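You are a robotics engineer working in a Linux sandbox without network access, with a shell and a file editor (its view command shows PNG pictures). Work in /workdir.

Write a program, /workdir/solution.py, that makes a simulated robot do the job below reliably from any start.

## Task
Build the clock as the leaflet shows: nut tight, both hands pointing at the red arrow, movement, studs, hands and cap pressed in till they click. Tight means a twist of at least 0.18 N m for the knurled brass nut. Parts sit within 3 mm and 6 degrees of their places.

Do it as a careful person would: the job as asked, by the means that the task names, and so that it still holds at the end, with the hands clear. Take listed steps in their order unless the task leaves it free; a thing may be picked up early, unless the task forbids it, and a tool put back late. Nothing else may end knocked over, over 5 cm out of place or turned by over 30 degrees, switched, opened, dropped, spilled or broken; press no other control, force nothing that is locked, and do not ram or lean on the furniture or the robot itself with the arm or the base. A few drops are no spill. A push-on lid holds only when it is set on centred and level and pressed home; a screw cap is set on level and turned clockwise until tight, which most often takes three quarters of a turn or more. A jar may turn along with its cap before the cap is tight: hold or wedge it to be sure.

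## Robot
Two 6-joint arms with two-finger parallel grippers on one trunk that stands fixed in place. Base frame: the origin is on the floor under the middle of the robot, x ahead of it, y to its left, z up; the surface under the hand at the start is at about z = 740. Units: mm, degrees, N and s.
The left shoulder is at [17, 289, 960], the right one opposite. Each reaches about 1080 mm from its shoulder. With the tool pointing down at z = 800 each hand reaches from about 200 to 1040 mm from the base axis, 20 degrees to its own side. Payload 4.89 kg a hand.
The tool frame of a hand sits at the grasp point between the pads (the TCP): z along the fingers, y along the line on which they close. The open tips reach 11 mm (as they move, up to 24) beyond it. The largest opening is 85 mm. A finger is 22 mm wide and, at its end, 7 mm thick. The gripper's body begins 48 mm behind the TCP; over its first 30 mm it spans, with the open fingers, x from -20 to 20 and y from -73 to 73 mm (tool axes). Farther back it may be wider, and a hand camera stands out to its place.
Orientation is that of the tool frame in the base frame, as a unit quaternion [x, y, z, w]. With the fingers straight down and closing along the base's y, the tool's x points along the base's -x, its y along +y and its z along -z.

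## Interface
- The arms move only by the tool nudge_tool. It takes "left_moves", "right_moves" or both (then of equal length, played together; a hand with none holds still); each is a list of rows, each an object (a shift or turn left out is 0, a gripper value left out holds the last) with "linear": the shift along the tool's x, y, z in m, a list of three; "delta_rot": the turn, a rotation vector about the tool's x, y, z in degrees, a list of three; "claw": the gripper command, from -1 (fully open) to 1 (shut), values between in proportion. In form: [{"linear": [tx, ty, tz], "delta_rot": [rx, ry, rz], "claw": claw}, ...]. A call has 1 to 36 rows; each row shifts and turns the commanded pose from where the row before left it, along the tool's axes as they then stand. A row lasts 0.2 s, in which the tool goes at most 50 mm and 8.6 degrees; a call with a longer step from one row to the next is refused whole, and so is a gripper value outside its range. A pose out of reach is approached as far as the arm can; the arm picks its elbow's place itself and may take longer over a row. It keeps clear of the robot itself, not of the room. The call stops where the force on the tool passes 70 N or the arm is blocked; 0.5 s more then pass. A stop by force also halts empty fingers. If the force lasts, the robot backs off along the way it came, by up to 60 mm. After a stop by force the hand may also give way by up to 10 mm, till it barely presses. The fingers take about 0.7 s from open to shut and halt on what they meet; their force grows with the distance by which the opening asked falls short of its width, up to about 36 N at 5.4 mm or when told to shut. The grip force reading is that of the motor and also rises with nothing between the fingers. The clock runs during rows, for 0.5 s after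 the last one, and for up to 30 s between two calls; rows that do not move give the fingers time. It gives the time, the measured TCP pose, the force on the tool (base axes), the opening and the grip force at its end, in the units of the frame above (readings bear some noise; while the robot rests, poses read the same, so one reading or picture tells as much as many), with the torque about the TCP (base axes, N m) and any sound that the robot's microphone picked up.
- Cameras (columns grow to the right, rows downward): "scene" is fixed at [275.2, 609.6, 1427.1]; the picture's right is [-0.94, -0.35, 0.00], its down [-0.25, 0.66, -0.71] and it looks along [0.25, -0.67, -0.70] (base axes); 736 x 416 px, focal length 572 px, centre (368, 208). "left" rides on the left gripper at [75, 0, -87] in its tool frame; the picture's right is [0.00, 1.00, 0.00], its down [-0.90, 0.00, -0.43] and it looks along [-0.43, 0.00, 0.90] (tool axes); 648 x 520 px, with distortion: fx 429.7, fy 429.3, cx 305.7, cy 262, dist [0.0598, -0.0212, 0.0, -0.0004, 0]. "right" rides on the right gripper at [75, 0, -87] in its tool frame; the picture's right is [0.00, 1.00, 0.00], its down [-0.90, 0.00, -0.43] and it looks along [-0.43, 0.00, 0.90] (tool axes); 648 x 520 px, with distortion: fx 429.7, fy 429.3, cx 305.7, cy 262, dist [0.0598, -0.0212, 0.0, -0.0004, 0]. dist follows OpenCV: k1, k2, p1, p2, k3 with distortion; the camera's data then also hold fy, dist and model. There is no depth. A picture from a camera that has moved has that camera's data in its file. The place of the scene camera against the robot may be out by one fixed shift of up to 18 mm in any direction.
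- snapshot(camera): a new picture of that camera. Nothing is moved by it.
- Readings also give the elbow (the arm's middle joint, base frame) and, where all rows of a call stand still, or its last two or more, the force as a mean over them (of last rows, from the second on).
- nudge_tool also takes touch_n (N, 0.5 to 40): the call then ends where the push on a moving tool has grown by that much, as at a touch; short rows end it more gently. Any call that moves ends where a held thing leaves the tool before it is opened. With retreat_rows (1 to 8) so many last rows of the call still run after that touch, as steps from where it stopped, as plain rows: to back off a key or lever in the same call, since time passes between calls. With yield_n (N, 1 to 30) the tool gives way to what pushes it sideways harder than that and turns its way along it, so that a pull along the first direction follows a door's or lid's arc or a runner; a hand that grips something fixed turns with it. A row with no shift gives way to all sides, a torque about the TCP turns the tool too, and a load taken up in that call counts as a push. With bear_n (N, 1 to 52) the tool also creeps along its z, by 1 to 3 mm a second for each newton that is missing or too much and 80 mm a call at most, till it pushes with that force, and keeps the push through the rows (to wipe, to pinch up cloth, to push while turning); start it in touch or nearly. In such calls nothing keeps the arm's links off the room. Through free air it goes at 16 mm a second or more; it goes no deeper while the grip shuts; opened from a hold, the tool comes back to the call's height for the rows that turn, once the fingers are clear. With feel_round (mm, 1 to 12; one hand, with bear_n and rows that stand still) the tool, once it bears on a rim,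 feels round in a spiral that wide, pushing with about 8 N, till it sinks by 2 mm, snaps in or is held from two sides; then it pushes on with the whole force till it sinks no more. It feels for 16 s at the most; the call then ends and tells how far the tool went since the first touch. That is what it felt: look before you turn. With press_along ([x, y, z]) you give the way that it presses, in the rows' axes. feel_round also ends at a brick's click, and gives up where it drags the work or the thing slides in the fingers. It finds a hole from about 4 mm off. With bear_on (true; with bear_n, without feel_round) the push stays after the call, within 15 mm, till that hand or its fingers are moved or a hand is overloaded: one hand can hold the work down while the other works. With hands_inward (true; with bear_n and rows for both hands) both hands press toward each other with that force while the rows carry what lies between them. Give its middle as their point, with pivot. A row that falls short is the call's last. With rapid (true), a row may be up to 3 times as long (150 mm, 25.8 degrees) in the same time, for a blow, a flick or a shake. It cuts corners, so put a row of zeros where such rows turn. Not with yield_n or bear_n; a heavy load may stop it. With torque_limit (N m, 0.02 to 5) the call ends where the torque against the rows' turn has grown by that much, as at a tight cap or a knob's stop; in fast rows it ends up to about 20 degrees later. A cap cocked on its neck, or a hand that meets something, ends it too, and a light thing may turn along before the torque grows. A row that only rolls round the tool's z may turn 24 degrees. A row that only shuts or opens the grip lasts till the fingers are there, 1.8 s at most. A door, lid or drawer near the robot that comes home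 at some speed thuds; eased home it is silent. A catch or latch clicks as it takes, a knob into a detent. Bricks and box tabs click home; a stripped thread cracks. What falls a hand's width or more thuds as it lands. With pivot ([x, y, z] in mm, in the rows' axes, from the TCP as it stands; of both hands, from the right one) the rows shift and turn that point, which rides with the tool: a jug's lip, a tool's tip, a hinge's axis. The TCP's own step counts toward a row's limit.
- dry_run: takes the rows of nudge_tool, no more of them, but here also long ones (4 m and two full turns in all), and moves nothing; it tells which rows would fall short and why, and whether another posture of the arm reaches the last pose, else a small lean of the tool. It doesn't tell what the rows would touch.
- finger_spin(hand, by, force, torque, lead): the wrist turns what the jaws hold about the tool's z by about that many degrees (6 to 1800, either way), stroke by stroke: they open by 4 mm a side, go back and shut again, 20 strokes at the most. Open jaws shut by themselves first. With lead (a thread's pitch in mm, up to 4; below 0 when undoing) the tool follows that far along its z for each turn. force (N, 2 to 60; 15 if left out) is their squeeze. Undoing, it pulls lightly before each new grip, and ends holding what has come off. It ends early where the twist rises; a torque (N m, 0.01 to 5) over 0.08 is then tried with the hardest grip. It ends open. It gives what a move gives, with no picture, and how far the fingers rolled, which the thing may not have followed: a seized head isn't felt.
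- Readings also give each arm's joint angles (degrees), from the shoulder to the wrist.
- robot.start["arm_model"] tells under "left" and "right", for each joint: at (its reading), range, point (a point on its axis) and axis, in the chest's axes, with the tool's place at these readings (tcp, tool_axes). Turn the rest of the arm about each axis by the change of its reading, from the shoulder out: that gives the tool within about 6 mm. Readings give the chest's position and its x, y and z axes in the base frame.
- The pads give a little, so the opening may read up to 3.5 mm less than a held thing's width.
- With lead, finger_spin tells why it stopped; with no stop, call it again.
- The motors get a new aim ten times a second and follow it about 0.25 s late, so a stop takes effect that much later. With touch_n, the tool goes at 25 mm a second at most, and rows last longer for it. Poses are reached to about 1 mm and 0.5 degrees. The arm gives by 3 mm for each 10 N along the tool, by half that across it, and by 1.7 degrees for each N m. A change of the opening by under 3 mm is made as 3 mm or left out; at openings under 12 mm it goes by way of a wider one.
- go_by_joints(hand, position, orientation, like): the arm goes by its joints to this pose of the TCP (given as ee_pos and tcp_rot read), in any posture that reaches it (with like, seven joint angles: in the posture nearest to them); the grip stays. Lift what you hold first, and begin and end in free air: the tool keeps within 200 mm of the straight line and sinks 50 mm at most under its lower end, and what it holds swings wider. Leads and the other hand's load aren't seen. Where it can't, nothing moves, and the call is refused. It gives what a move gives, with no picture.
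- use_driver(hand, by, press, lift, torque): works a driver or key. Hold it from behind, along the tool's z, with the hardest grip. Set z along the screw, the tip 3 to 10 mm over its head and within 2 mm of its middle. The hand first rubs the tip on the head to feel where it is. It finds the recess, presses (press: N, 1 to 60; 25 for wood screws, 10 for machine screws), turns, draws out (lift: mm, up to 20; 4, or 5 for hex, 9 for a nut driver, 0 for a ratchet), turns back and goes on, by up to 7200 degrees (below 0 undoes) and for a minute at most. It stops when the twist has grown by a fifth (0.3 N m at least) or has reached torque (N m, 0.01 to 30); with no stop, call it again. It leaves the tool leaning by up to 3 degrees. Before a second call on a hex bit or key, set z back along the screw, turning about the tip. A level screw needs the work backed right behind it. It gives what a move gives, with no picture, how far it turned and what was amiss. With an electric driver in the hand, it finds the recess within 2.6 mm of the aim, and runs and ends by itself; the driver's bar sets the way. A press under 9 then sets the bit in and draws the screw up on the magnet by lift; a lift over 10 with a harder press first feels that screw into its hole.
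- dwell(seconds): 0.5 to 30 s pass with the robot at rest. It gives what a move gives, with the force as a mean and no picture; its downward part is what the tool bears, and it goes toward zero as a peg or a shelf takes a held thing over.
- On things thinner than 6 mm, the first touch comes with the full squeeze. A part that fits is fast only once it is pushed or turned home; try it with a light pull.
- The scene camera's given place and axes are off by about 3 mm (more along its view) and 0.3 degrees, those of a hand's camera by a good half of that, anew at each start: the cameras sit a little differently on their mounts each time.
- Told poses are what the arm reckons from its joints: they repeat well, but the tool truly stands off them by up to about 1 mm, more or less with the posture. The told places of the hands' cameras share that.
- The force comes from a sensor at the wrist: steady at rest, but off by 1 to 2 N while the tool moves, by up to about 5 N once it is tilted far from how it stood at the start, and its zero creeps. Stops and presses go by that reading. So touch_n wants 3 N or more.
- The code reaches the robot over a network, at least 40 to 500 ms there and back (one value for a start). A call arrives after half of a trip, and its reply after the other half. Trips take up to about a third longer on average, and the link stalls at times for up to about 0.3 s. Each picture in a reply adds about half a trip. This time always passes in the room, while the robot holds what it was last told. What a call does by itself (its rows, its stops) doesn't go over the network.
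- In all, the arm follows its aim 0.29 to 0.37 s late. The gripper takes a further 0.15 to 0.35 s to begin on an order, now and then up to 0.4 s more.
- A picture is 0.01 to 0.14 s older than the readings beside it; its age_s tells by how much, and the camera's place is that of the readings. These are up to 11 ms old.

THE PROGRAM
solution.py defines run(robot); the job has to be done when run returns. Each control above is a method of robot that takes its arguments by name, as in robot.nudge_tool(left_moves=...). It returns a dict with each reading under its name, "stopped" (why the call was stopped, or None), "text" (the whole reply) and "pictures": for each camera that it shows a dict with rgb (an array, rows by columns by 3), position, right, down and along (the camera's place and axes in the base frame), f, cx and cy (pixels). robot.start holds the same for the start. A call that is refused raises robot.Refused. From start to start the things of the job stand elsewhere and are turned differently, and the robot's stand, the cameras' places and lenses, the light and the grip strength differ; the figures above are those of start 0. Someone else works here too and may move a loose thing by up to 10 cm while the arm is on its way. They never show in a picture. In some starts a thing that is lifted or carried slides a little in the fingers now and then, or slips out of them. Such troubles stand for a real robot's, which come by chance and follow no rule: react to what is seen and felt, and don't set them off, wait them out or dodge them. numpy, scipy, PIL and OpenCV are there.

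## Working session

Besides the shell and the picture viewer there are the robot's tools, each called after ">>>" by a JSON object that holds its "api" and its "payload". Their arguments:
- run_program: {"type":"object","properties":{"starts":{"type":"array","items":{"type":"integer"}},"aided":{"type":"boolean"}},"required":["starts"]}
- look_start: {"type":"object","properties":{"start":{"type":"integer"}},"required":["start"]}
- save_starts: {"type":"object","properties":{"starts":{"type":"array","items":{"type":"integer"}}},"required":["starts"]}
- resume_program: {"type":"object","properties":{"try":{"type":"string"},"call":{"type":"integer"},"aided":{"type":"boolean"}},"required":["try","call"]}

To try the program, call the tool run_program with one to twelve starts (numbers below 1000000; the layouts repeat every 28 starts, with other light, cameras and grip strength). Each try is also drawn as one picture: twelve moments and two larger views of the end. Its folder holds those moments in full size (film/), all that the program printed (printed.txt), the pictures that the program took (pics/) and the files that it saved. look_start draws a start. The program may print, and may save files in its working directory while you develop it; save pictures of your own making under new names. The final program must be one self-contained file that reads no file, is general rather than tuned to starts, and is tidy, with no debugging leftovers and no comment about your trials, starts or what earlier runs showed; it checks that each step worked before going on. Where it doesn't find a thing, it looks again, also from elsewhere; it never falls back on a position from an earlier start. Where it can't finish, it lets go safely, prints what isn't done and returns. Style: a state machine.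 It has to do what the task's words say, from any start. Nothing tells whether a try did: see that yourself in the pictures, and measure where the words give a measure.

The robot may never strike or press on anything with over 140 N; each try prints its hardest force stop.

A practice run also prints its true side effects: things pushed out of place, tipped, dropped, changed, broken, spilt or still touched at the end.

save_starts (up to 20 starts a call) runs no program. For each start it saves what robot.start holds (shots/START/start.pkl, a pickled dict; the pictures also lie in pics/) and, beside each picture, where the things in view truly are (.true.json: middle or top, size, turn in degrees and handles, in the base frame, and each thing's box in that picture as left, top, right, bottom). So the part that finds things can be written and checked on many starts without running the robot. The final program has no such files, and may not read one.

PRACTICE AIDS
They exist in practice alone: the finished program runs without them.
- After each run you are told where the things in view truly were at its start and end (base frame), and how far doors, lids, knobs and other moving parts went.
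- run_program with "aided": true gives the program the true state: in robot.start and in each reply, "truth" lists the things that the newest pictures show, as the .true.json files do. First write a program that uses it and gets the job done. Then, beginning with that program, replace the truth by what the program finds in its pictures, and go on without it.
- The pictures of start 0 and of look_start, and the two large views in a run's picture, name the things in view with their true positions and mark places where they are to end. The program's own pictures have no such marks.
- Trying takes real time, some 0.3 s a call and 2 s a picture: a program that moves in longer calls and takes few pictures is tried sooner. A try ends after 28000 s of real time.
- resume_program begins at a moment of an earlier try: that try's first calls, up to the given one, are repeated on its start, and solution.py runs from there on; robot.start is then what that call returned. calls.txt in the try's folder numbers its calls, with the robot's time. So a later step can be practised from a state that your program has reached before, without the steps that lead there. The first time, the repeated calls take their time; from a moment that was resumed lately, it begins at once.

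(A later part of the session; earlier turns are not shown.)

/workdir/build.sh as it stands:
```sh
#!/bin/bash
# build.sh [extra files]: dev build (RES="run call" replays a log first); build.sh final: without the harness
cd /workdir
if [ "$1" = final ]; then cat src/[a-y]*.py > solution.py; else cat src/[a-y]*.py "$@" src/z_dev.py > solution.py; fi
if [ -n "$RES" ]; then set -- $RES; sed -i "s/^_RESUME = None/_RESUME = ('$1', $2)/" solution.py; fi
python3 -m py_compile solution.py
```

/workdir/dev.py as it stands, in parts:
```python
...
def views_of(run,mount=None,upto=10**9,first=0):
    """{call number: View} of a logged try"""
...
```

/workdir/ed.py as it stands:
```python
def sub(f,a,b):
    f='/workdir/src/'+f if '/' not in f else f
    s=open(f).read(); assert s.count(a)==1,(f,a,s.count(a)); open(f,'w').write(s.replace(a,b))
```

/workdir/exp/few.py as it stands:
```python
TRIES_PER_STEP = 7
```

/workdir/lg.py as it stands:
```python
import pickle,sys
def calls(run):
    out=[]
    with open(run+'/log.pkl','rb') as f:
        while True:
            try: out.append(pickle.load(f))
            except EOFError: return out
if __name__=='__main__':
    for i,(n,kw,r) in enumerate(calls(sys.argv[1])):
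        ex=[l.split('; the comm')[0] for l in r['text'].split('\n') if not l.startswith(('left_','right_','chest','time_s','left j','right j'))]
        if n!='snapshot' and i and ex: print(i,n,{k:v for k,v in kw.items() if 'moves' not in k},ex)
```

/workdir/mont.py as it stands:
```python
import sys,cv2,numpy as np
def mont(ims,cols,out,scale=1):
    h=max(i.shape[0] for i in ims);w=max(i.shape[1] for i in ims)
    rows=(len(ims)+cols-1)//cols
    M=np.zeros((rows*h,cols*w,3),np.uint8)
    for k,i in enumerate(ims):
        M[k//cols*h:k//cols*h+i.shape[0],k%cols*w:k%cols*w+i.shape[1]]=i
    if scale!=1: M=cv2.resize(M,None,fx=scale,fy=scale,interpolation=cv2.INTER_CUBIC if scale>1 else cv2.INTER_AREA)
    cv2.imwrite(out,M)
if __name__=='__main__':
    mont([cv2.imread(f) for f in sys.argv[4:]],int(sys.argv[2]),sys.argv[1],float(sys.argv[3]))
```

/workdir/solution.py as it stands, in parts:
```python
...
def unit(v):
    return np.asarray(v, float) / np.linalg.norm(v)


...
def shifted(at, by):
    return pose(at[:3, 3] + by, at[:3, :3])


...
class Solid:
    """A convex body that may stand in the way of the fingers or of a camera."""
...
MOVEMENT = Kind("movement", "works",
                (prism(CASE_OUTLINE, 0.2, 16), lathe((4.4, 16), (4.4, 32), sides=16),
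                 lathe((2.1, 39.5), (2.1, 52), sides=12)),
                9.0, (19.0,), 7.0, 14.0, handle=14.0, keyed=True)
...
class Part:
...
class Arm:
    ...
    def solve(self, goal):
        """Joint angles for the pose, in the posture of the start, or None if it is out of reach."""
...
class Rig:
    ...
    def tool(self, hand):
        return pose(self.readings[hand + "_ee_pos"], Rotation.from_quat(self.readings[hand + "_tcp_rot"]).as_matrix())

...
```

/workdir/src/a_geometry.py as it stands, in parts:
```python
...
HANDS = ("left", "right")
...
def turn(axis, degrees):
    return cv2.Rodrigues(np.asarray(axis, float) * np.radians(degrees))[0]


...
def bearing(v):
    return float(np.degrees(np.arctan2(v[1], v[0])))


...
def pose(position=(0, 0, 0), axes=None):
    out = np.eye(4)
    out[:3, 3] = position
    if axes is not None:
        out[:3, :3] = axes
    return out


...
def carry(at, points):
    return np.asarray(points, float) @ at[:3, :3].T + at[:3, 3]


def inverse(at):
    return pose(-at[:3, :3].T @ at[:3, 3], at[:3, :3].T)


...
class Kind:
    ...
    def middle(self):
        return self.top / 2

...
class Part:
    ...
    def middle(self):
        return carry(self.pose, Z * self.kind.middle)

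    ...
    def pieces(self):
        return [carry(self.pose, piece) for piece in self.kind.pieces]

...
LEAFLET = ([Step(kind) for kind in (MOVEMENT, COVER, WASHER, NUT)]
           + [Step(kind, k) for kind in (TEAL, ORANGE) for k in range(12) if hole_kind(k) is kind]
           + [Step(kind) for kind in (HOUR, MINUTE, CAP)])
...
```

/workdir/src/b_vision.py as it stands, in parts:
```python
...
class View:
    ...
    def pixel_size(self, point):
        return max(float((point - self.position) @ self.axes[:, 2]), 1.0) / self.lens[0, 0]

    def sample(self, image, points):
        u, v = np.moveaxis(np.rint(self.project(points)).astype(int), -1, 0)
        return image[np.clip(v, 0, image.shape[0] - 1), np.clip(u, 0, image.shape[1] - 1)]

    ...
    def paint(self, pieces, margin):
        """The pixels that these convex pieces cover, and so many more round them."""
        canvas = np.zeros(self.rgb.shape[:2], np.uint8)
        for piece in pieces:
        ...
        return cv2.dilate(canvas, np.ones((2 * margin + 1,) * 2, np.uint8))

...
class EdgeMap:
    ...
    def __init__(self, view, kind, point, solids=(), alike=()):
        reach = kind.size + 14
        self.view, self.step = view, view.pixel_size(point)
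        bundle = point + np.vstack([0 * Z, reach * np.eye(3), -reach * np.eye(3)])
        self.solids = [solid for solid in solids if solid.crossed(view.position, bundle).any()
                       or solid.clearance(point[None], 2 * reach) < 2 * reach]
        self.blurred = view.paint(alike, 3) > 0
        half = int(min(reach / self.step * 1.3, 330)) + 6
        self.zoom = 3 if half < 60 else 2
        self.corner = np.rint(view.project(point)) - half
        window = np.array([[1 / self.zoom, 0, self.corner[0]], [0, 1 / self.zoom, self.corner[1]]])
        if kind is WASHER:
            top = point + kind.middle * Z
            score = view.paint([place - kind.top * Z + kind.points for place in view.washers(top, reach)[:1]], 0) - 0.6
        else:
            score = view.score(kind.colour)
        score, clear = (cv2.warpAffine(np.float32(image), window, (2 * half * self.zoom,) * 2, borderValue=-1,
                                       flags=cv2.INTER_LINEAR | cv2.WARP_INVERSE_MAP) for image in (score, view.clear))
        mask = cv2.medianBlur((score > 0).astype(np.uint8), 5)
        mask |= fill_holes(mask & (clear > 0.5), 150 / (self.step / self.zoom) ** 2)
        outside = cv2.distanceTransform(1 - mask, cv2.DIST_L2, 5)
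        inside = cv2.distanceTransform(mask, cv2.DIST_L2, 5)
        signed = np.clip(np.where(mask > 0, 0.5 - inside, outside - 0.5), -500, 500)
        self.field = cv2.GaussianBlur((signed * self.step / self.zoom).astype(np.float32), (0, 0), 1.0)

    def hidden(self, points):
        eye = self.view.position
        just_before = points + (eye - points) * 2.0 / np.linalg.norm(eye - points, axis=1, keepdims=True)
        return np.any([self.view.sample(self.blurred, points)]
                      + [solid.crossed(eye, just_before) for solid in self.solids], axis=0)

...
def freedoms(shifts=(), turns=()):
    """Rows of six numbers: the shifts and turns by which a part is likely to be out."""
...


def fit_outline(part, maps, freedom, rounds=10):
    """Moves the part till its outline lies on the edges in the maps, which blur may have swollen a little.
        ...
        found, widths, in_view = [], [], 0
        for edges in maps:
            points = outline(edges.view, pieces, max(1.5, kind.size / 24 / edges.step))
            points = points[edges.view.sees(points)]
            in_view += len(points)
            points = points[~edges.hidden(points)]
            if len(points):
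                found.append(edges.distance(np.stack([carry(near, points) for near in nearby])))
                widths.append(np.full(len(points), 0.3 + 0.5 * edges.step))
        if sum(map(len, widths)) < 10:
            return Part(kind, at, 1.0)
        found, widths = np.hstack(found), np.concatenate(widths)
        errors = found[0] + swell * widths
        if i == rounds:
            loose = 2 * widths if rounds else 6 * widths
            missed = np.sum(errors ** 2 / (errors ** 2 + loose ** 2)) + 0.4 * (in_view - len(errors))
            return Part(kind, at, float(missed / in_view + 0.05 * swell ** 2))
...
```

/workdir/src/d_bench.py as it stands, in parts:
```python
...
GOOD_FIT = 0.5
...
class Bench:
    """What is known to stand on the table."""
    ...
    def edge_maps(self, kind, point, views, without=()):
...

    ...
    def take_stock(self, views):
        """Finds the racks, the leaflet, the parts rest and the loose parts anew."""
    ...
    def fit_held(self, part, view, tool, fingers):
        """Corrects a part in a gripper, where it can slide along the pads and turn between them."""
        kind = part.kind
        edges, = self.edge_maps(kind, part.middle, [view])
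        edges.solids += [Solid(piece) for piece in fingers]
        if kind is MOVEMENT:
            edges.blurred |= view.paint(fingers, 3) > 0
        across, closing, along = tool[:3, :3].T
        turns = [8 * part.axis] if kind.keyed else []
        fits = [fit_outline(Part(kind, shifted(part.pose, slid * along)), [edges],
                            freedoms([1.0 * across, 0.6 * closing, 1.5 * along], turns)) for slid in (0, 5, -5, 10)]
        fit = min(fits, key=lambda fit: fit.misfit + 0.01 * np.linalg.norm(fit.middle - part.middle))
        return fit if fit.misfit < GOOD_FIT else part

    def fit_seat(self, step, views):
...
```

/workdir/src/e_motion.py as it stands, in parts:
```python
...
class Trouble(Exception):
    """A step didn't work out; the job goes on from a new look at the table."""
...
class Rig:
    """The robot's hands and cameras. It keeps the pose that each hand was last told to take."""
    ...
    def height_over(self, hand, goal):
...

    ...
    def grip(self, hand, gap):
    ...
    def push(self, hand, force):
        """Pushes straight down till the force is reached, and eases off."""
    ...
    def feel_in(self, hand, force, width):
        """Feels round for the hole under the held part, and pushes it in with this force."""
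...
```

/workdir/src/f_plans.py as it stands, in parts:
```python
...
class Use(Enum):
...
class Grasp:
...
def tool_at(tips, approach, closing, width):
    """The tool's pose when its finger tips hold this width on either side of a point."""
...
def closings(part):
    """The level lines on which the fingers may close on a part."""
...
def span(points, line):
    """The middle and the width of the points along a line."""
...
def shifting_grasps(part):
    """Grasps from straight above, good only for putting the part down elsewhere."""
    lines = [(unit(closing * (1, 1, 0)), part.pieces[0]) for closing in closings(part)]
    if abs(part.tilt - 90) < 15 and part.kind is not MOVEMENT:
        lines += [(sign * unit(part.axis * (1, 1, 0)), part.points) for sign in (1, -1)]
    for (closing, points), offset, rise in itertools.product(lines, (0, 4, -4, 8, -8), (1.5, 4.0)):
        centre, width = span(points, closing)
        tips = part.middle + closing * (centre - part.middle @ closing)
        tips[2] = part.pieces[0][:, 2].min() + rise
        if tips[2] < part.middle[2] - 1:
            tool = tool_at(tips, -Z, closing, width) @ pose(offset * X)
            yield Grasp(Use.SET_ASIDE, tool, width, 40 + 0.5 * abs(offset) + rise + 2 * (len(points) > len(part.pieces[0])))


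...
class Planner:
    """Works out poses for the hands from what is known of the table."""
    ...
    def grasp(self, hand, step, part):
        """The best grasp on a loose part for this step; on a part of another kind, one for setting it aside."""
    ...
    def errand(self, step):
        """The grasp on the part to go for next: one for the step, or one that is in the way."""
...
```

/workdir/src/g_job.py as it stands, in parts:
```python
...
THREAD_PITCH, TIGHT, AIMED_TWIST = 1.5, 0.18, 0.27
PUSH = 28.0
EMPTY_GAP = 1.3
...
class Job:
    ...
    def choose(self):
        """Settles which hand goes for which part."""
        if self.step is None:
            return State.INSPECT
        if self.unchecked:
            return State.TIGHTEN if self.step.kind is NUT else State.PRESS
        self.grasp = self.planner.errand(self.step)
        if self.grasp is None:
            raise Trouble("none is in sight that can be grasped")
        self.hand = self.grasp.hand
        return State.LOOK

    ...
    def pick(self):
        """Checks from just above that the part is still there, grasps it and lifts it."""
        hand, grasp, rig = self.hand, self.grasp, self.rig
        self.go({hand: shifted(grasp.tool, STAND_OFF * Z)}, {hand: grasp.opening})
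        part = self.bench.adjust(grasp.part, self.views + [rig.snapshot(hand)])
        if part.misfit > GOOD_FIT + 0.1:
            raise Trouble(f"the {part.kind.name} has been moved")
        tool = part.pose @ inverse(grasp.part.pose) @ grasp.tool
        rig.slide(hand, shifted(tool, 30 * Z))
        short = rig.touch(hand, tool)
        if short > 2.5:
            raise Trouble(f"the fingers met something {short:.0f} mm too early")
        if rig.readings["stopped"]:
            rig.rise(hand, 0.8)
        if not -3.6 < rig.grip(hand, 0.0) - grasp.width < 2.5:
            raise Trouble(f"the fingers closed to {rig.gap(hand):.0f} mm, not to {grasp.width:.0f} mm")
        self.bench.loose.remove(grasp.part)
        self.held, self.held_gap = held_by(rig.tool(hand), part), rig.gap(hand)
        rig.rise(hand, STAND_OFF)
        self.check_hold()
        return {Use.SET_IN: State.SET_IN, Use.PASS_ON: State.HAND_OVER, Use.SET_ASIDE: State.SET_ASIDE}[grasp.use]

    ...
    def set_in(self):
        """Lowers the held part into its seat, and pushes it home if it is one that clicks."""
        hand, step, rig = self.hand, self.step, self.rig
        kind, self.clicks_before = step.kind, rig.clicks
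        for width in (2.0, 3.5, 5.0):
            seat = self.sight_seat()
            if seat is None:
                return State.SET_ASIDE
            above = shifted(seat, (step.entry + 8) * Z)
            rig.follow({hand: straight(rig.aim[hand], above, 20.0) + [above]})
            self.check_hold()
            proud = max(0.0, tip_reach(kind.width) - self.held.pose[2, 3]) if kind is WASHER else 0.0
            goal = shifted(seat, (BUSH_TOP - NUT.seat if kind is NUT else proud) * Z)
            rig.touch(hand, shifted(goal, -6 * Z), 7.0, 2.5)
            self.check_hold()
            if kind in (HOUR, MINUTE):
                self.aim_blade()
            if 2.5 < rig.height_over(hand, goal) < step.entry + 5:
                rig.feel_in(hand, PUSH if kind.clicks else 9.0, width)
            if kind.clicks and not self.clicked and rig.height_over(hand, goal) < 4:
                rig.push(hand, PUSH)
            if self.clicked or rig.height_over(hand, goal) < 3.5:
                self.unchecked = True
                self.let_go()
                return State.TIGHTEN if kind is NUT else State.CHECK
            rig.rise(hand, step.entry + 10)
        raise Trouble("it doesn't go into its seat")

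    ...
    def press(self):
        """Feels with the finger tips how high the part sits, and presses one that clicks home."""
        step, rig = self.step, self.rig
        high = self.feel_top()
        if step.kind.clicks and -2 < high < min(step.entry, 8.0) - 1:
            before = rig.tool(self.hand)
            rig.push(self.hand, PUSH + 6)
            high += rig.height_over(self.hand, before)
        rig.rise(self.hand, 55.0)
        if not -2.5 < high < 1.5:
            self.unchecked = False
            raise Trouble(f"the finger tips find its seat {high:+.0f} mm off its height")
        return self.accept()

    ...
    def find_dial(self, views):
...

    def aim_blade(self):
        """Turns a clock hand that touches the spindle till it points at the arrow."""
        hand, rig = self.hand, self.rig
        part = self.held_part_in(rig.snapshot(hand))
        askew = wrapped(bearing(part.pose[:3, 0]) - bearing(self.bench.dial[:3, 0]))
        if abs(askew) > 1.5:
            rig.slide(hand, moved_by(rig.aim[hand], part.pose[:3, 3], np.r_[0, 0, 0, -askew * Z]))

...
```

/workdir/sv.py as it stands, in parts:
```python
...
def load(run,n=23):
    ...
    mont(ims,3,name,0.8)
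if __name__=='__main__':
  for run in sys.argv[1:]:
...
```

View /workdir/v/m.png

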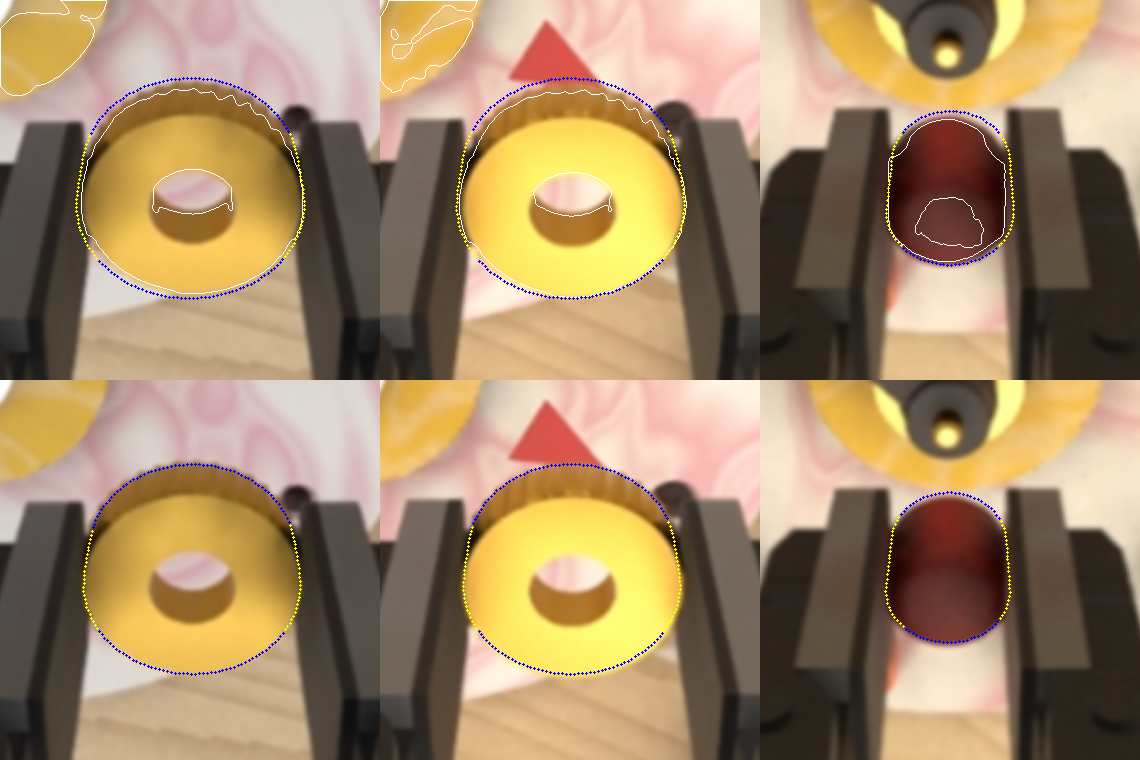

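```bash
cd /workdir; cat > slid.py <<'E'
import sys
from dev import *
for run in sys.argv[1:]:
    try: L=calls(run)
    except Exception: continue
    prev={}
    for i,(n,kw,r) in enumerate(L):
        if not r.get('truth') or 'left_ee_pos' not in r: continue
        for h in HANDS:
            T=pose(r[h+'_ee_pos'],Rotation.from_quat(r[h+'_tcp_rot']).as_matrix())
            if r[h+'_grasp_force']<12 or r[h+'_finger_gap']<1.5: prev.pop(h,None); continue
            t=min(r['truth'],key=lambda t:np.linalg.norm(carry(inverse(T),t['centre'])-15*Z))
            p=carry(inverse(T),t['centre'])
            if np.linalg.norm(p-15*Z)>35: prev.pop(h,None); continue
            touch=any(k in kw for k in('touch_n','bear_n','torque_limit'))
            if h in prev and prev[h][0]==t['name'] and not touch and not prev[h][2] and np.linalg.norm(p-prev[h][1])>1.8:
                print(run[5:],i,h,t['name'][:12],'slid',(p-prev[h][1]).round(1),'world',(T[:3,:3]@(p-prev[h][1])).round(1),'tilt',prev[h][3],t['tilt'],'gap',r[h+'_finger_gap'],'toolz',T[:3,2].round(1))
            prev[h]=(t['name'],p,touch,t['tilt'])
E
python3 slid.py runs/02[0-4]_* 2>&1 | tail -50
```

```text
023_start1 36 left clock moveme slid [ 0.1 -0.3 17.5] world [ -0.1  -0.2 -17.5] tilt 0 0 gap 6.7 toolz [ 0. -0. -1.]
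023_start1 132 right steel washer slid [ 0.1  0.2 -1.9] world [-0.1  0.1  1.9] tilt 5 15 gap 23.7 toolz [ 0. -0. -1.]
023_start1 134 right steel washer slid [  0.2  -0.9 -16. ] world [ 0.2 -0.8 16. ] tilt 15 90 gap 2.9 toolz [-0. -0. -1.]
024_start1 351 right small orange slid [0.3 0.3 2.3] world [-0.4  1.5 -1.9] tilt 92 46 gap 5.6 toolz [-0.   0.7 -0.7]
024_start15 60 left yellow centr slid [-0.7  0.6  5.4] world [ 0.9  0.1 -5.4] tilt 0 1 gap 56.4 toolz [ 0. -0. -1.]
024_start15 398 left small orange slid [1.3 0.1 1.3] world [ 0.1  0.  -1.8] tilt 92 48 gap 5.6 toolz [ 0.  -0.7 -0.7]
```

```bash
cd /workdir; nproc; cat > e1.py <<'E'
from ed import sub
sub('b_vision.py','''        self.view, self.step = view, view.pixel_size(point)
''','''        self.view, self.step = view, view.pixel_size(point)
        self.blur = 0.3 + 0.5 * self.step
''')
sub('b_vision.py','np.full(len(points), 0.3 + 0.5 * edges.step)','np.full(len(points), edges.blur)')
sub('b_vision.py','self.blurred = view.paint(alike, 3) > 0','self.merged = view.paint(alike, 3) > 0')
sub('b_vision.py','self.view.sample(self.blurred, points)','self.view.sample(self.merged, points)')
sub('d_bench.py','''        """Corrects a part in a gripper, where it can slide along the pads and turn between them."""
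        kind = part.kind
        edges, = self.edge_maps(kind, part.middle, [view])
        edges.solids += [Solid(piece) for piece in fingers]
        if kind is MOVEMENT:
            edges.blurred |= view.paint(fingers, 3) > 0
        across, closing, along = tool[:3, :3].T
        turns = [8 * part.axis] if kind.keyed else []
        fits = [fit_outline(Part(kind, shifted(part.pose, slid * along)), [edges],
                            freedoms([1.0 * across, 0.6 * closing, 1.5 * along], turns)) for slid in (0, 5, -5, 10)]
        fit = min(fits, key=lambda fit: fit.misfit + 0.01 * np.linalg.norm(fit.middle - part.middle))
        return fit if fit.misfit < GOOD_FIT else part
''','''        """Corrects a part in a gripper. It is a little off every way, or it has slid up or down the pads."""
        kind, closing = part.kind, tool[:3, 1]
        edges, = self.edge_maps(kind, part.middle, [view])
        edges.blur, edges.solids = 0.8, edges.solids + [Solid(piece) for piece in fingers]
        if kind is MOVEMENT:
            edges.merged |= view.paint(fingers, 3) > 0
        turns = [8 * part.axis] if kind.keyed else []
        shifts = tool[:3, :3].T * [[1.0], [0.6], [1.5]]
        depth = unit(np.linalg.solve(shifts.T, part.middle - view.position))
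        near = fit_outline(part, [edges], freedoms(shifts - np.outer(depth, depth @ shifts), turns))
        down = unit(np.cross(closing, np.cross(closing, Z)))
        slid = min((fit_outline(Part(kind, shifted(part.pose, by * down)), [edges], freedoms([4 * down, 0.6 * closing], turns))
                    for by in (-5, 5, 12)), key=lambda fit: fit.misfit)
        far = np.linalg.norm(near.middle - part.middle) - 2.5
        fit = slid if slid.misfit < near.misfit + 0.08 * max(far, -1.0) else near
        return fit if fit.misfit < GOOD_FIT else part
''')
E
python3 e1.py
cat > rp.py <<'E'
# rp.py run: replays a log offline through the present solution.py (dev build); notes go to /tmp/rp_RUN/notes.txt
import sys,os
run=sys.argv[1]; os.makedirs('/tmp/rp_'+run,exist_ok=True); src=open('/workdir/solution.py').read(); os.chdir('/tmp/rp_'+run)
src=src.replace('_RESUME = None','_RESUME = (%r, %s)'%(run,sys.argv[2] if len(sys.argv)>2 else 100000))
g={'__name__':'sol'}; import types; m=types.ModuleType('sol'); sys.modules['sol']=m; exec(compile(src,'solution.py','exec'),m.__dict__)
class R:
    class Refused(Exception): pass
    start=None
m.run(R()); os.remove('log.pkl')
E
./build.sh exp/trace.py exp/few.py; time (for r in 024_start0 024_start1 024_start7 024_start15; do OMP_NUM_THREADS=1 python3 rp.py $r & done; wait)
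```

```text
2
CRASH ne 2093, in replay
    assert was == name, "replay differs at call %d: %s, was %s" % (self.n + 1, name, was)
           ^^^^^^^^^^^
AssertionError: replay differs at call 66: nudge_tool, was snapshot

real time 63 s, cpu 36 s
CRASH ne 2093, in replay
    assert was == name, "replay differs at call %d: %s, was %s" % (self.n + 1, name, was)
           ^^^^^^^^^^^
AssertionError: replay differs at call 93: nudge_tool, was snapshot

real time 81 s, cpu 41 s
CRASH e 2093, in replay
    assert was == name, "replay differs at call %d: %s, was %s" % (self.n + 1, name, was)
           ^^^^^^^^^^^
AssertionError: replay differs at call 101: nudge_tool, was snapshot

real time 83 s, cpu 45 s
real time 120 s, cpu 83 s
real	2m1.865s
user	3m13.716s
sys	0m11.647s
```

```bash
cd /workdir; for r in 024_start0 024_start1 024_start7 024_start15; do echo == $r; paste <(grep fit_held /tmp/rp_$r/notes.txt | sed 's/  */ /g; s/fit_held moved//; s/ y-*[0-9]* t/ t/' | cut -c1-70) <(grep fit_held runs/$r/notes.txt | sed 's/  */ /g; s/.*fit_held moved//; s/ y-*[0-9]* t/ t/' | cut -c1-70) | grep '^\['; done
```

```text
== 024_start0
[36]  [-0.2 0.1 -1. ] turn 0.6 m0.32 err[ 0.5 5.5 -5. ] t45	 [-0.1 0.2 -1.2] turn 0.4 m0.35 err[ 0.5 5.6 -4.9] t45
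[43]  [0.3 0.2 0.4] turn 0.0 m0.07 err[0.3 0.2 0.6] t0	 [0.3 0.2 0.7] turn 0.3 m0.13 err[0.3 0.2 0.3] t0
[61]  [-0.4 -0.2 -0.6] turn 0.0 m0.05 err[ 1.5 -0.7 0.3] t0	 [-0.4 -0.2 -0.7] turn 0.0 m0.11 err[ 1.4 -0.7 0.3] t0
[78]  [ 0.3 -0.1 0.5] turn 0.0 m0.00 err[-1. -0.1 -0.4] t1	 [ 0.4 -0.1 0.3] turn 0.0 m0.01 err[-1.1 -0.2 -0.2] t1
[95]  [-0.2 -0.1 -0.3] turn 0.0 m0.10	 [-3.7 -0.1 5.3] turn 0.0 m0.13
== 024_start1
[35]  [-0.2 -0.1 -0.3] turn 0.1 m0.10 err[ 0.4 -1. -0.1] t0	 [-0.4 -0.2 -0.2] turn 0.2 m0.16 err[ 0.5 -1.1 -0.3] t0
[53]  [-0.1 -0.3 -0.2] turn 0.0 m0.07 err[-0.2 -0.1 -0.1] t0	 [-0.3 -0.5 -0. ] turn 0.0 m0.14 err[-0.1 -0.3 -0.3] t0
[70]  [-0.5 -0.2 -0.8] turn 0.0 m0.00 err[ 0.8 0.7 -0.6] t6	 [-0.5 -0.2 -0.8] turn 0.0 m0.00 err[ 0.9 0.6 -0.6] t6
[87]  [ 0.1 -0.2 0.1] turn 0.0 m0.17	 [-3.5 -0.4 5.6] turn 0.0 m0.19
== 024_start7
[35]  [-0. -0.1 -0.1] turn 0.5 m0.09 err[ 2.7 -1.6 0.4] t0	 [-0.2 -0.2 0.1] turn 0.3 m0.15 err[ 2.8 -1.4 0.2] t0
[54]  [-0.2 -0.3 -0.3] turn 0.0 m0.05 err[ 0.1 -0.6 1.1] t0	 [-0.3 -0.4 -0.1] turn 0.0 m0.09 err[ 0.2 -0.7 0.9] t0
[71]  [-0.3 0.1 -0.5] turn 0.0 m0.00 err[0.3 1. 0.5] t6	 [-0.3 0.2 -0.6] turn 0.0 m0.00 err[0.3 1.1 0.6] t6
[88]  [-0.1 0.1 -0.2] turn 0.0 m0.09	 [-3.8 0.2 5.2] turn 0.0 m0.10
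[159]  [0.1 0.3 0.2] turn 0.0 m0.08 err[0.5 1.5 0.3] t0	 [-0.1 0.4 0.6] turn 0.0 m0.14 err[ 0.7 1.7 -0.1] t0
[177]  [ 0.1 -0.1 0.2] turn 0.0 m0.02 err[ 0.4 -0.4 0.3] t3	 [-0.1 -0.2 0.6] turn 0.0 m0.05 err[ 0.6 -0.6 -0.1] t3
[195]  [ 0. -0.3 0.1] turn 0.0 m0.03 err[ 0.5 -0.5 1.2] t0	 [-0.2 -0.5 0.5] turn 0.0 m0.07 err[ 0.6 -0.8 0.8] t0
[214]  [-0.2 0.2 -0.4] turn 0.0 m0.03 err[0.5 0.7 0.6] t1	 [-0.5 0.3 -0. ] turn 0.0 m0.07 err[0.6 1. 0.3] t1
[232]  [-0.6 0.1 -1. ] turn 0.0 m0.03 err[ 0.2 0.5 -0.6] t2	 [-0.8 0.2 -0.9] turn 0.0 m0.06 err[ 0.3 0.7 -0.7] t2
[250]  [-0. -0.1 -0.1] turn 0.0 m0.02 err[ 0.9 -0.4 0.5] t0	 [-0.2 -0.2 0.2] turn 0.0 m0.04 err[ 1. -0.6 0.3] t0
[272]  [-0.4 -0.1 -0.7] turn 0.0 m0.02 err[ 0.1 0.1 -0.1] t1	 [-0.6 -0.2 -0.5] turn 0.0 m0.05 err[ 0.2 -0.1 -0.2] t1
[291]  [ 0.1 0.1 -0.1] turn 0.0 m0.02 err[0.3 1.4 2.4] t45	 [ 0.2 0.1 -0.1] turn 0.0 m0.05 err[0.3 1.4 2.4] t45
[298]  [ 0.1 -0.1 0.1] turn 0.0 m0.02 err[-0. 0.1 1.2] t0	 [-0.1 -0.2 0.4] turn 0.0 m0.06 err[ 0.2 -0. 0.9] t0
[321]  [ 0.3 -0.2 -0.5] turn 0.0 m0.07 err[-0.4 -1. 2.6] t45	 [ 0.4 -0.2 -0.6] turn 0.0 m0.08 err[-0.4 -0.9 2.6] t45
[328]  [0.1 0.2 0.1] turn 0.0 m0.09 err[-0.2 0.5 0.5] t1	 [-0.2 0.3 0.4] turn 0.0 m0.22 err[0.1 0.7 0.1] t1
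[347]  [ 0.7 -0.1 -0.4] turn 0.0 m0.02 err[ 1.4 1.2 -1.7] t100	 [ 0.8 -0.2 -0.4] turn 0.0 m0.05 err[ 1.4 1.1 -1.7] t100
[354]  [ 0. -0. 0.1] turn 0.0 m0.11 err[ 0.7 -0.7 0. ] t1	 [-0.2 -0. 0.2] turn 0.0 m0.23 err[ 0.7 -0.4 -0.1] t1
[387]  [ 0.1 -0.1 -0.4] turn 0.0 m0.02 err[-0.2 -0.9 2.1] t45	 [ 0.2 -0.1 -0.4] turn 0.0 m0.04 err[-0.2 -0.9 2.1] t45
[394]  [0.1 0.2 0.2] turn 0.0 m0.39 err[0.3 0.4 0.6] t1	 [0. 0. 0.] turn 0.0 m0.00 err[0.5 0.4 0.7] t1
== 024_start15
[36]  [ 0. -0. -0.7] turn 1.7 m0.30 err[ 0.3 4.7 -5.9] t45	 [ 0.1 0. -0.8] turn 1.8 m0.34 err[ 0.4 4.9 -5.9] t45
[43]  [ 0.1 -0.2 0.2] turn 0.9 m0.10 err[-0.4 -0.3 1. ] t0	 [ 0. -0.3 0.4] turn 0.5 m0.19 err[-0.4 -0.4 0.6] t0
[61]  [1. 0.1 1.6] turn 0.0 m0.10 err[-1.6 0.8 2.8] t1	 [-0.7 0.2 4.3] turn 0.0 m0.14 err[-0.1 0. 0.2] t1
```

```bash
cd /workdir; cat pu.py; python3 pu.py runs/024_start0 runs/024_start7 2>&1 | cut -c1-190 | head -70
```

```text
from lg import calls
import numpy as np,re,sys
for run in sys.argv[1:]:
    L=calls('runs/'+run); o=[]
    for i,(n,k,r) in enumerate(L):
        if k.get('touch_n',0)>10:
            h='right' if 'right_moves' in k else 'left'
            j=i-1
            while h+'_ee_pos' not in L[j][2]: j-=1
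            o.append('%d:%.0fN r%s dz%.1f g%.0f%s'%(i,k['touch_n'],re.search(r'row (\d+)',r['stopped']).group(1) if r['stopped'] else '-',L[j][2][h+'_ee_pos'][2]-r[h+'_ee_pos'][2],r[h+'_finger_gap'],' S' if 'snap' in r['text'] else ''))
    print(run,' | '.join(o))
Traceback (most recent call last):
  File "/workdir/pu.py", line 4, in <module>
    L=calls('runs/'+run); o=[]
  File "/workdir/lg.py", line 4, in calls
    with open(run+'/log.pkl','rb') as f:
         ~~~~^^^^^^^^^^^^^^^^^^^^^
FileNotFoundError: [Errno 2] No such file or directory: 'runs/runs/024_start0/log.pkl'
```

```bash
cd /workdir; python3 pu.py 024_start0 024_start1 024_start7 024_start15; for r in 024_start0 024_start7; do grep -E "SET_IN|touch (7|28|34)N|feel_in" runs/$r/notes.txt | sed 's/^\[[0-9]*\] *//; s/ t[0-9]*$//' | tr '\n' ';' | sed 's/SET_IN/\n/g' | cut -c1-200; echo; done
```

```text
024_start0 46:28N r15 dz4.9 g10 S | 169:28N r15 dz6.2 g20 S | 187:28N r12 dz2.3 g20 S | 205:28N r12 dz2.7 g20 S | 223:28N r13 dz1.9 g21 S | 241:28N r13 dz3.7 g15 S | 259:28N r13 dz3.2 g15 S | 285:28N r12 dz2.5 g15 S | 333:28N r13 dz3.4 g15 S | 385:28N r14 dz4.2 g15 S | 412:28N r13 dz1.9 g15 S | 471:28N r14 dz4.4 g17 S | 490:28N r14 dz3.3 g14 S | 508:28N r17 dz9.0 g15 S
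024_start1 38:28N r11 dz1.2 g10 S | 161:28N r12 dz1.2 g21 S | 180:28N r12 dz1.1 g21 S | 198:28N r11 dz0.9 g20 S | 242:28N r12 dz1.6 g20 S | 260:28N r12 dz1.3 g15 S | 301:28N r12 dz1.4 g15 S | 319:28N r12 dz2.0 g15 S | 337:28N r11 dz0.9 g15 S | 363:28N r11 dz1.7 g15 S | 390:28N r9 dz1.4 g15 S | 416:28N r12 dz1.2 g15 S | 494:28N r11 dz1.5 g14 S
024_start7 39:28N r13 dz3.4 g9 S | 162:28N r14 dz3.2 g21 S | 180:28N r15 dz3.3 g21 S | 199:28N r16 dz4.7 g21 S | 217:28N r13 dz3.6 g20 S | 235:28N r14 dz2.8 g15 S | 253:28N r15 dz4.3 g15 S | 275:28N r15 dz3.0 g15 S | 301:28N r16 dz5.6 g15 S | 331:28N r14 dz3.4 g15 S | 357:28N r14 dz2.9 g15 S
024_start15 169:28N r13 dz4.0 g20 S | 204:28N r13 dz3.2 g20 S | 223:28N r13 dz3.9 g21 S | 241:28N r13 dz3.6 g15 S | 259:28N r13 dz3.4 g15 S | 277:28N r13 dz3.0 g15 S | 295:28N r13 dz2.8 g15 S | 370:28N r13 dz3.8 g15 S | 411:28N r13 dz3.8 g15 S

 movement;touch 7N 7.6 stop;touch 28N 19.3 stop heard: snap;errand G(left 
 c0 open67 lean0 cove([690.6 268.5 739.9] t0 b0 m0.09));G(left 
 c0 open67 lean0 cove([690.8 268.5 740. ] t0 b0 m0.08));
 cover;touch 7N 6.2 stop;errand G(right 
 c0 open34 lean0 wash([ 708.6 -290.5  756.8] t0 b0 m0.04));G(right 
 c0 open34 lean0 wash([ 708.7 -290.4  756.9] t0 b0 m0.04));
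 washer;touch 7N 6.1 stop;errand G(right 
 c0 open38 lean0 nut([ 402.4 -306.2  740. ] t0 b0 m0.02));G(right 
 c0 open38 lean0 nut([ 402.4 -305.8  740.1] t0 b0 m0.07));
 nut;touch 7N 6.7 stop;errand G(right 
 c0 open31 lean0 teal([ 582.4 -177.5  758. ] t0 b0 m0.09));G(right 
 c0 open31 lean0 teal([ 582.7 -177.8  757.9] t0 b0 m0.14));
 teal stud at 12 o'clock;touch 7N 8.3 stop;touch 28N 18.0 stop heard: snap;errand G(left 
 c0 open31 lean0 teal([583.4 137.9 758.1] t0 b0 m0.11));G(left 
 c0 open31 lean0 teal([583.8 137.7 757.9] t0 b0 m0.07));
 teal stud at 3 o'clock;touch 7N 6.2 stop;touch 28N 21.9 stop heard: snap;errand G(left 
 c0 open31 lean0 teal([453.6  75.2 748.6] t0 b0 m0.21));G(left 
 c0 open31 lean0 teal([454.5  75.1 747.8] t0 b0 m0.04));
 teal stud at 6 o'clock;touch 7N 6.5 stop;touch 28N 21.5 stop heard: snap;errand G(right 
 c0 open31 lean0 teal([ 487.9 -285.6  748. ] t0 b0 m0.09));G(right 
 c0 open31 lean0 teal([ 488.2 -285.1  748. ] t0 b0 m0.06));
 teal stud at 9 o'clock;touch 7N 6.4 stop;touch 28N 22.3 stop heard: snap;errand G(right 
 c0 open26 lean0 oran([ 582.6 -219.9  757.9] t0 b0 m0.04));G(right 
 c0 open26 lean0 oran([ 582.5 -219.7  757.9] t0 b0 m0.08));
 orange stud at 1 o'clock;touch 7N 6.9 stop;touch 28N 20.5 stop heard: snap;errand G(right 
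 c0 open26 lean0 oran([ 540.5 -219.8  757.8] t0 b0 m0.07));G(right 
 c0 open26 lean0 oran([ 540.8 -219.6  758. ] t0 b0 m0.08));
 orange stud at 2 o'clock;touch 7N 6.4 stop;touch 28N 21.0 stop heard: snap;
 orange stud at 4 o'clock;touch 7N 5.6 stop;touch 28N 21.7 stop heard: snap;
 orange stud at 5 o'clock;touch 7N 7.3 stop;touch 28N 20.8 stop heard: snap;
 orange stud at 7 o'clock;touch 7N 10.9 stop;feel_in [-0.1, -0.6, -6.2] | snap | it sank and bears again, or is held from two sides z782.4;
 orange stud at 8 o'clock;touch 7N 6.5 stop;touch 28N 20.0 stop heard: snap;
 orange stud at 10 o'clock;touch 7N 10.7 stop;feel_in [-0.5, -0.1, 0.0] z781.8;touch 28N 22.3 stop heard: snap;
 orange stud at 11 o'clock;touch 7N 11.9 stop;feel_in [-0.2, 0.2, -6.0] | snap | it sank and bears again, or is held from two sides z782.6;errand G(right 
 c0 open27 lean0 hour([ 664.5 -194.5  755.9] t0 b10 m0.16));G(right 
 c0 open27 lean0 hour([ 664.4 -194.8  756. ] t0 b10 m0.15));
 hour hand;touch 7N 8.0 stop;touch 28N 19.8 stop heard: snap;errand G(right 
 c1 open24 lean0 minu([ 672.1 -239.1  755.8] t0 b10 m0.11));G(right 
 c0 open24 lean0 minu([ 672.  -238.9  755.8] t0 b10 m0.17));
 minute hand;touch 7N 6.6 stop;touch 28N 20.9 stop heard: snap;errand G(right 
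 c1 open26 lean0 cap([ 677.8 -348.5  739.9] t0 b0 m0.08));G(right 
 c1 open26 lean0 cap([ 677.6 -348.   740. ] t0 b0 m0.08));
 cap;touch 7N 7.5 stop;touch 28N 15.2 stop heard: snap;

errand G(left 
 c0 open19 lean0 move([764.5 148.6 740.6] t0 b23 m0.16));G(left 
 c0 open19 lean0 move([764.7 148.7 740.2] t0 b23 m0.14));
 movement;touch 7N 12.2 stop;feel_in [-1.0, 0.8, -0.6] z791.1;touch 28N 20.8 stop heard: snap;errand G(left 
 c1 open67 lean0 cove([777.6 255.1 740.4] t0 b0 m0.06));G(left 
 c0 open67 lean0 cove([778.  254.8 740.8] t0 b0 m0.05));
 cover;touch 7N 6.0 stop;errand G(right 
 c0 open34 lean0 wash([ 783.5 -286.8  757.1] t0 b0 m0.03));G(right 
 c0 open34 lean0 wash([ 784.1 -285.9  757.4] t0 b0 m0.05));
 washer;touch 7N 5.7 stop;errand G(right 
 c0 open38 lean0 nut([ 790.8 -379.1  740. ] t0 b0 m0.05));G(right 
 c0 open38 lean0 nut([ 792.  -378.1  740.4] t0 b0 m0.07));
 nut;touch 7N 1.9 ;errand G(right 
 c0 open31 lean0 teal([ 683.3 -178.   758.2] t0 b0 m0.18));G(right 
 c0 open31 lean0 teal([ 683.2 -176.7  758.1] t0 b0 m0.12));
 teal stud at 12 o'clock;touch 7N 6.3 stop;touch 28N 21.0 stop heard: snap;errand G(left 
 c0 open31 lean0 teal([674.  156.6 758.2] t0 b0 m0.25));G(left 
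 c0 open31 lean0 teal([674.1 155.3 758.1] t0 b0 m0.06));
 teal stud at 3 o'clock;touch 7N 7.0 stop;touch 28N 20.9 stop heard: snap;errand G(left 
 c0 open31 lean0 teal([547.6 132.6 748.9] t0 b0 m0.13));G(left 
 c0 open31 lean0 teal([548.3 132.1 748.2] t0 b0 m0.04));
 teal stud at 6 o'clock;touch 7N 11.7 stop;feel_in [-2.3, -1.1, -0.1] z785.1;touch 28N 19.5 stop heard: snap;errand G(right 
 c0 open31 lean0 teal([ 564.8 -321.3  748.3] t0 b0 m0.09));G(right 
 c0 open31 lean0 teal([ 566.  -320.4  748. ] t0 b0 m0.06));
 teal stud at 9 o'clock;touch 7N 6.6 stop;touch 28N 20.6 stop heard: snap;errand G(right 
 c0 open26 lean0 oran([ 682.8 -219.   758.3] t0 b0 m0.04));G(right 
 c0 open26 lean0 oran([ 683.1 -219.   758. ] t0 b0 m0.08));
 orange stud at 1 o'clock;touch 7N 6.6 stop;touch 28N 21.4 stop heard: snap;errand G(left 
 c0 open26 lean0 oran([675.  197.4 758.3] t0 b0 m0.01));G(left 
 c0 open26 lean0 oran([675.2 197.5 758. ] t0 b0 m0.04));
 orange stud at 2 o'clock;touch 7N 7.2 stop;touch 28N 19.9 stop heard: snap;errand G(right 
 c3 open26 lean0 oran([ 608.5 -228.3  748. ] t0 b0 m0.14));errand G(left 
 c0 open26 lean0 oran([676.4 239.6 758.2] t0 b0 m0.01));G(left 
 c0 open26 lean0 oran([676.6 239.5 758.1] t0 b0 m0.06));
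 orange stud at 4 o'clock;touch 7N 7.2 stop;touch 28N 21.2 stop heard: snap;
 orange stud at 5 o'clock;touch 7N 7.3 stop;touch 28N 18.6 stop heard: snap;
 orange stud at 7 o'clock;touch 7N 6.6 stop;touch 28N 20.8 stop heard: snap;
 orange stud at 8 o'clock;touch 7N 6.9 stop;touch 28N 21.3 stop heard: snap;
 orange stud at 10 o'clock;touch 7N 13.1 stop;feel_in [-0.2, -0.9, -9.6] | snap | it sank and bears again, or is held from two sides z780.7;errand G(right 
 c3 open26 lean0 oran([ 608.2 -227.7  748. ] t0 b0 m0.16));
```

```bash
cd /workdir; cat > e1.py <<'E'
from ed import sub
sub('f_plans.py','''    lines = [(unit(closing * (1, 1, 0)), part.pieces[0]) for closing in closings(part)]
    if abs(part.tilt - 90) < 15 and part.kind is not MOVEMENT:
        lines += [(sign * unit(part.axis * (1, 1, 0)), part.points) for sign in (1, -1)]
    for (closing, points), offset, rise in itertools.product(lines, (0, 4, -4, 8, -8), (1.5, 4.0)):
        centre, width = span(points, closing)
        tips = part.middle + closing * (centre - part.middle @ closing)
        tips[2] = part.pieces[0][:, 2].min() + rise
        if tips[2] < part.middle[2] - 1:
            tool = tool_at(tips, -Z, closing, width) @ pose(offset * X)
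            yield Grasp(Use.SET_ASIDE, tool, width, 40 + 0.5 * abs(offset) + rise + 2 * (len(points) > len(part.pieces[0])))
''','''    square = closings(part)
    lines = [(unit(closing * (1, 1, 0)), part.pieces[0], 0) for closing in square]
    if 15 < part.tilt < 165 and part.kind is not MOVEMENT:
        lines += [(turn(Z, angle) @ square[0], part.points, 12 if angle % 90 else 2)
                  for angle in range(0, 360, 15) if angle % 180]
    for (closing, points, skew_cost), offset, rise in itertools.product(lines, (0, 4, -4, 8, -8), (1.5, 4.0)):
        centre, width = span(points, closing)
        tips = part.middle + closing * (centre - part.middle @ closing)
        tips[2] = part.pieces[0][:, 2].min() + rise
        if tips[2] < part.middle[2] - 1:
            tool = tool_at(tips, -Z, closing, width) @ pose(offset * X)
            yield Grasp(Use.SET_ASIDE, tool, width, 40 + 0.5 * abs(offset) + rise + skew_cost)
''')
sub('g_job.py','''        if not -3.6 < rig.grip(hand, 0.0) - grasp.width < 2.5:
            raise Trouble(f"the fingers closed''','''        narrowest = EMPTY_GAP if grasp.use is Use.SET_ASIDE else grasp.width - 3.6
        if not narrowest < rig.grip(hand, 0.0) < grasp.width + 2.5:
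            raise Trouble(f"the fingers closed''')
sub('g_job.py','PUSH = 28.0','PUSHES = (14.0, 21.0, 30.0)')
sub('g_job.py','''rig.feel_in(hand, PUSH if kind.clicks else 9.0, width)
            if kind.clicks and not self.clicked and rig.height_over(hand, goal) < 4:
                rig.push(hand, PUSH)
''','''rig.feel_in(hand, PUSHES[1] if kind.clicks else 9.0, width)
            if kind.clicks and rig.height_over(hand, goal) < 4:
                self.push_home()
''')
sub('g_job.py','''            rig.push(self.hand, PUSH + 6)
''','''            self.clicks_before = rig.clicks
            self.push_home()
''')
sub('g_job.py','''    def aim_blade(self):''','''    def push_home(self):
        """Pushes harder and harder, till the part clicks."""
        for force in PUSHES:
            if not self.clicked:
                self.rig.push(self.hand, force)

    def aim_blade(self):''')
sub('g_job.py','''        if self.grasp is None:
            raise Trouble("none is in sight that can be grasped")
''','''        if self.grasp is None:
            self.unchecked = self.tries[self.step] > 2
            raise Trouble("none is in sight that can be grasped")
''')
E
python3 e1.py; grep -h "feel_top" runs/024_*/notes.txt runs/023_*/notes.txt | tr -s ' ' | tr '\n' ' '; grep -h -A3 "^\[[0-9]*\] PRESS" runs/02[34]_*/notes.txt | grep PRESS | tr '\n' ' '
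cat > t.py <<'E'
from dev import *
import pickle
class Rob:
    def __init__(s,run): s.start=calls(run)[0][2]
for run,a,b in (('024_start7',428,438),('024_start15',438,448)):
    m=pickle.load(open(f'runs/{run}/mount.pkl','rb'))
    vs=[v for i,v in views_of('runs/'+run,m,b,a).items() if i>=a]
    be=Bench(); be.done=LEAFLET[:15]; be.dial=find_dial(vs,be.filled); be.take_stock(vs)
    pl=Planner(Rig(Rob('runs/'+run)),be); t=time.time(); g=pl.errand(LEAFLET[15])
    print(g and (g.hand,g.use,g.cost,g.opening,g.width,g.tool[:3,3]-g.part.middle,bearing(g.tool[:3,1]),bearing(g.part.axis),[bearing(r[:3,0]) for r in be.racks]),time.time()-t)
E
python3 t.py
```

```text
[103] feel_top 8.97 [153] feel_top -0.06 [95] feel_top 8.92 [145] feel_top -0.29 [103] feel_top 8.64 [153] feel_top -0.10 [96] feel_top 8.30 [146] feel_top -0.38 [53] feel_top 1.14 [111] feel_top 8.80 [160] feel_top -0.12 [183] feel_top 0.64 [208] feel_top 0.86 [232] feel_top 1.48 [256] feel_top 0.87 [280] feel_top 0.79 [304] feel_top 0.79 [336] feel_top 1.07 [369] feel_top 1.58 [87] feel_top 1.73 [105] feel_top 8.99 [144] feel_top 0.00 [167] feel_top 1.13 [204] feel_top 1.22 [241] feel_top 0.98 [265] feel_top 1.15 [290] feel_top 1.13 [314] feel_top 1.38 [338] feel_top 1.15 [383] feel_top 1.09 [415] feel_top 1.16 [447] feel_top 1.00 [538] feel_top 1.30 [45] feel_top 0.51 [103] feel_top 8.48 [152] feel_top -0.50 [175] feel_top 1.14 [217] feel_top 0.69 [242] feel_top 0.25 [266] feel_top 1.25 [309] feel_top 0.59 [367] feel_top 0.48 [49] PRESS movement t116 [156] PRESS nut t379 [179] PRESS teal stud at 12 o'clock t434 [203] PRESS teal stud at 3 o'clock t492 [228] PRESS teal stud at 6 o'clock t553 [252] PRESS teal stud at 9 o'clock t613 [276] PRESS orange stud at 1 o'clock t670 [300] PRESS orange stud at 2 o'clock t728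 [332] PRESS orange stud at 4 o'clock t808 [364] PRESS orange stud at 5 o'clock t887 [82] PRESS movement t145 [140] PRESS nut t313 [163] PRESS teal stud at 12 o'clock t369 [187] PRESS teal stud at 3 o'clock t425 [200] PRESS teal stud at 3 o'clock t444 [224] PRESS teal stud at 6 o'clock t505 [237] PRESS teal stud at 6 o'clock t523 [261] PRESS teal stud at 9 o'clock t584 [285] PRESS orange stud at 1 o'clock t640 [310] PRESS orange stud at 2 o'clock t701 [334] PRESS orange stud at 4 o'clock t755 [366] PRESS orange stud at 5 o'clock t828 [379] PRESS orange stud at 5 o'clock t846 [411] PRESS orange stud at 7 o'clock t929 [443] PRESS orange stud at 8 o'clock t1000 [534] PRESS hour hand t1180 [41] PRESS movement t100 [148] PRESS nut t341 [171] PRESS teal stud at 12 o'clock t399 [213] PRESS teal stud at 6 o'clock t489 [237] PRESS teal stud at 9 o'clock t547 [262] PRESS orange stud at 1 o'clock t608 [304] PRESS orange stud at 4 o'clock t710 [363] PRESS orange stud at 7 o'clock t849 [149] PRESS nut t345 [141] PRESS nut t270 [149] PRESS nut t328 [142] PRESS nut t348 ('right', <Use.SET_ASIDE: 3>, 57.872919293764056, np.float64(31.834956890153506), np.float64(21.834956890153506), array([-8.21, -1.59, 17.64]), 84.07762246305218, 54.0776224630522, [88.31098917620312, 90.103034479203]) 0.7558631896972656
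('left', <Use.SET_ASIDE: 3>, 49.003130571592884, np.float64(28.75673126443894), np.float64(21.75673126443894), array([-3.54,  7.53, 16.01]), 41.15195674830173, -138.84804325169827, [101.17318609459896, 90.2707341825396]) 0.12049627304077148
```

```bash
cd /workdir; ./build.sh exp/trace.py exp/few.py; ls runs/024_start0; tail -22 runs/024_start0/notes.txt | cut -c1-150; cat tr.sh
```

```text
calls.txt
film
film.png
log.pkl
mount.pkl
notes.txt
pics
printed.txt
solution.py
[508]    touch 28N 15.2 stop heard: snap
[510] CHECK cap t1101
[511]    locate_dial True [654.2 -22.4 739.9] b-91.4
[511]    fit_seat cap m0.09 d0.0 turn 0.0
[511] INSPECT None t1101
[515]    fit_seat teal stud at 12 o'clock m0.13 d0.3 turn 0.0
[515]    fit_seat teal stud at 3 o'clock m0.13 d0.2 turn 0.0
[515]    fit_seat teal stud at 6 o'clock m0.20 d0.8 turn 0.0
[515]    fit_seat teal stud at 9 o'clock m0.10 d0.4 turn 0.0
[515]    fit_seat orange stud at 1 o'clock m0.04 d0.2 turn 0.0
[515]    fit_seat orange stud at 2 o'clock m0.05 d0.1 turn 0.0
[515]    fit_seat orange stud at 4 o'clock m0.07 d0.1 turn 0.0
[515]    fit_seat orange stud at 5 o'clock m0.07 d0.4 turn 0.0
[515]    fit_seat orange stud at 7 o'clock m0.09 d0.3 turn 0.0
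[515]    fit_seat orange stud at 8 o'clock m0.09 d0.1 turn 0.0
[515]    fit_seat orange stud at 10 o'clock m0.09 d0.4 turn 0.0
[515]    fit_seat orange stud at 11 o'clock m0.09 d0.4 turn 0.0
[515]    fit_seat cap m0.10 d0.2 turn 0.0
[515]    fit_seat hour hand m0.36 d1.2 turn -1.4
[515]    fit_seat minute hand m0.28 d0.1 turn 0.3
[515] FINISH None t1108
[515] The clock is built.
#!/bin/bash
# tr.sh run...: troubles and the unusual
for r in "$@"; do echo "== $r"; grep -v "^\[[0-9]*\]    \|^\[[0-9]*\] [A-Z_]* " runs/$r/notes.txt | sed 's/ stud at//g; s/ o.clock//g' | cut -c1-150; grep "SET_ASIDE [a-z].* t[0-9]\|PRESS\|twist_nut\|feel_in\|crack\|thud\|Trace" runs/$r/notes.txt | grep -v "G(" | sed 's/it sank and bears again, or is held from two sides/sank/; s/ stud at//; s/ o.clock//; s/  */ /g' | cut -c1-70 | tr '\n' ';'; echo; done
```

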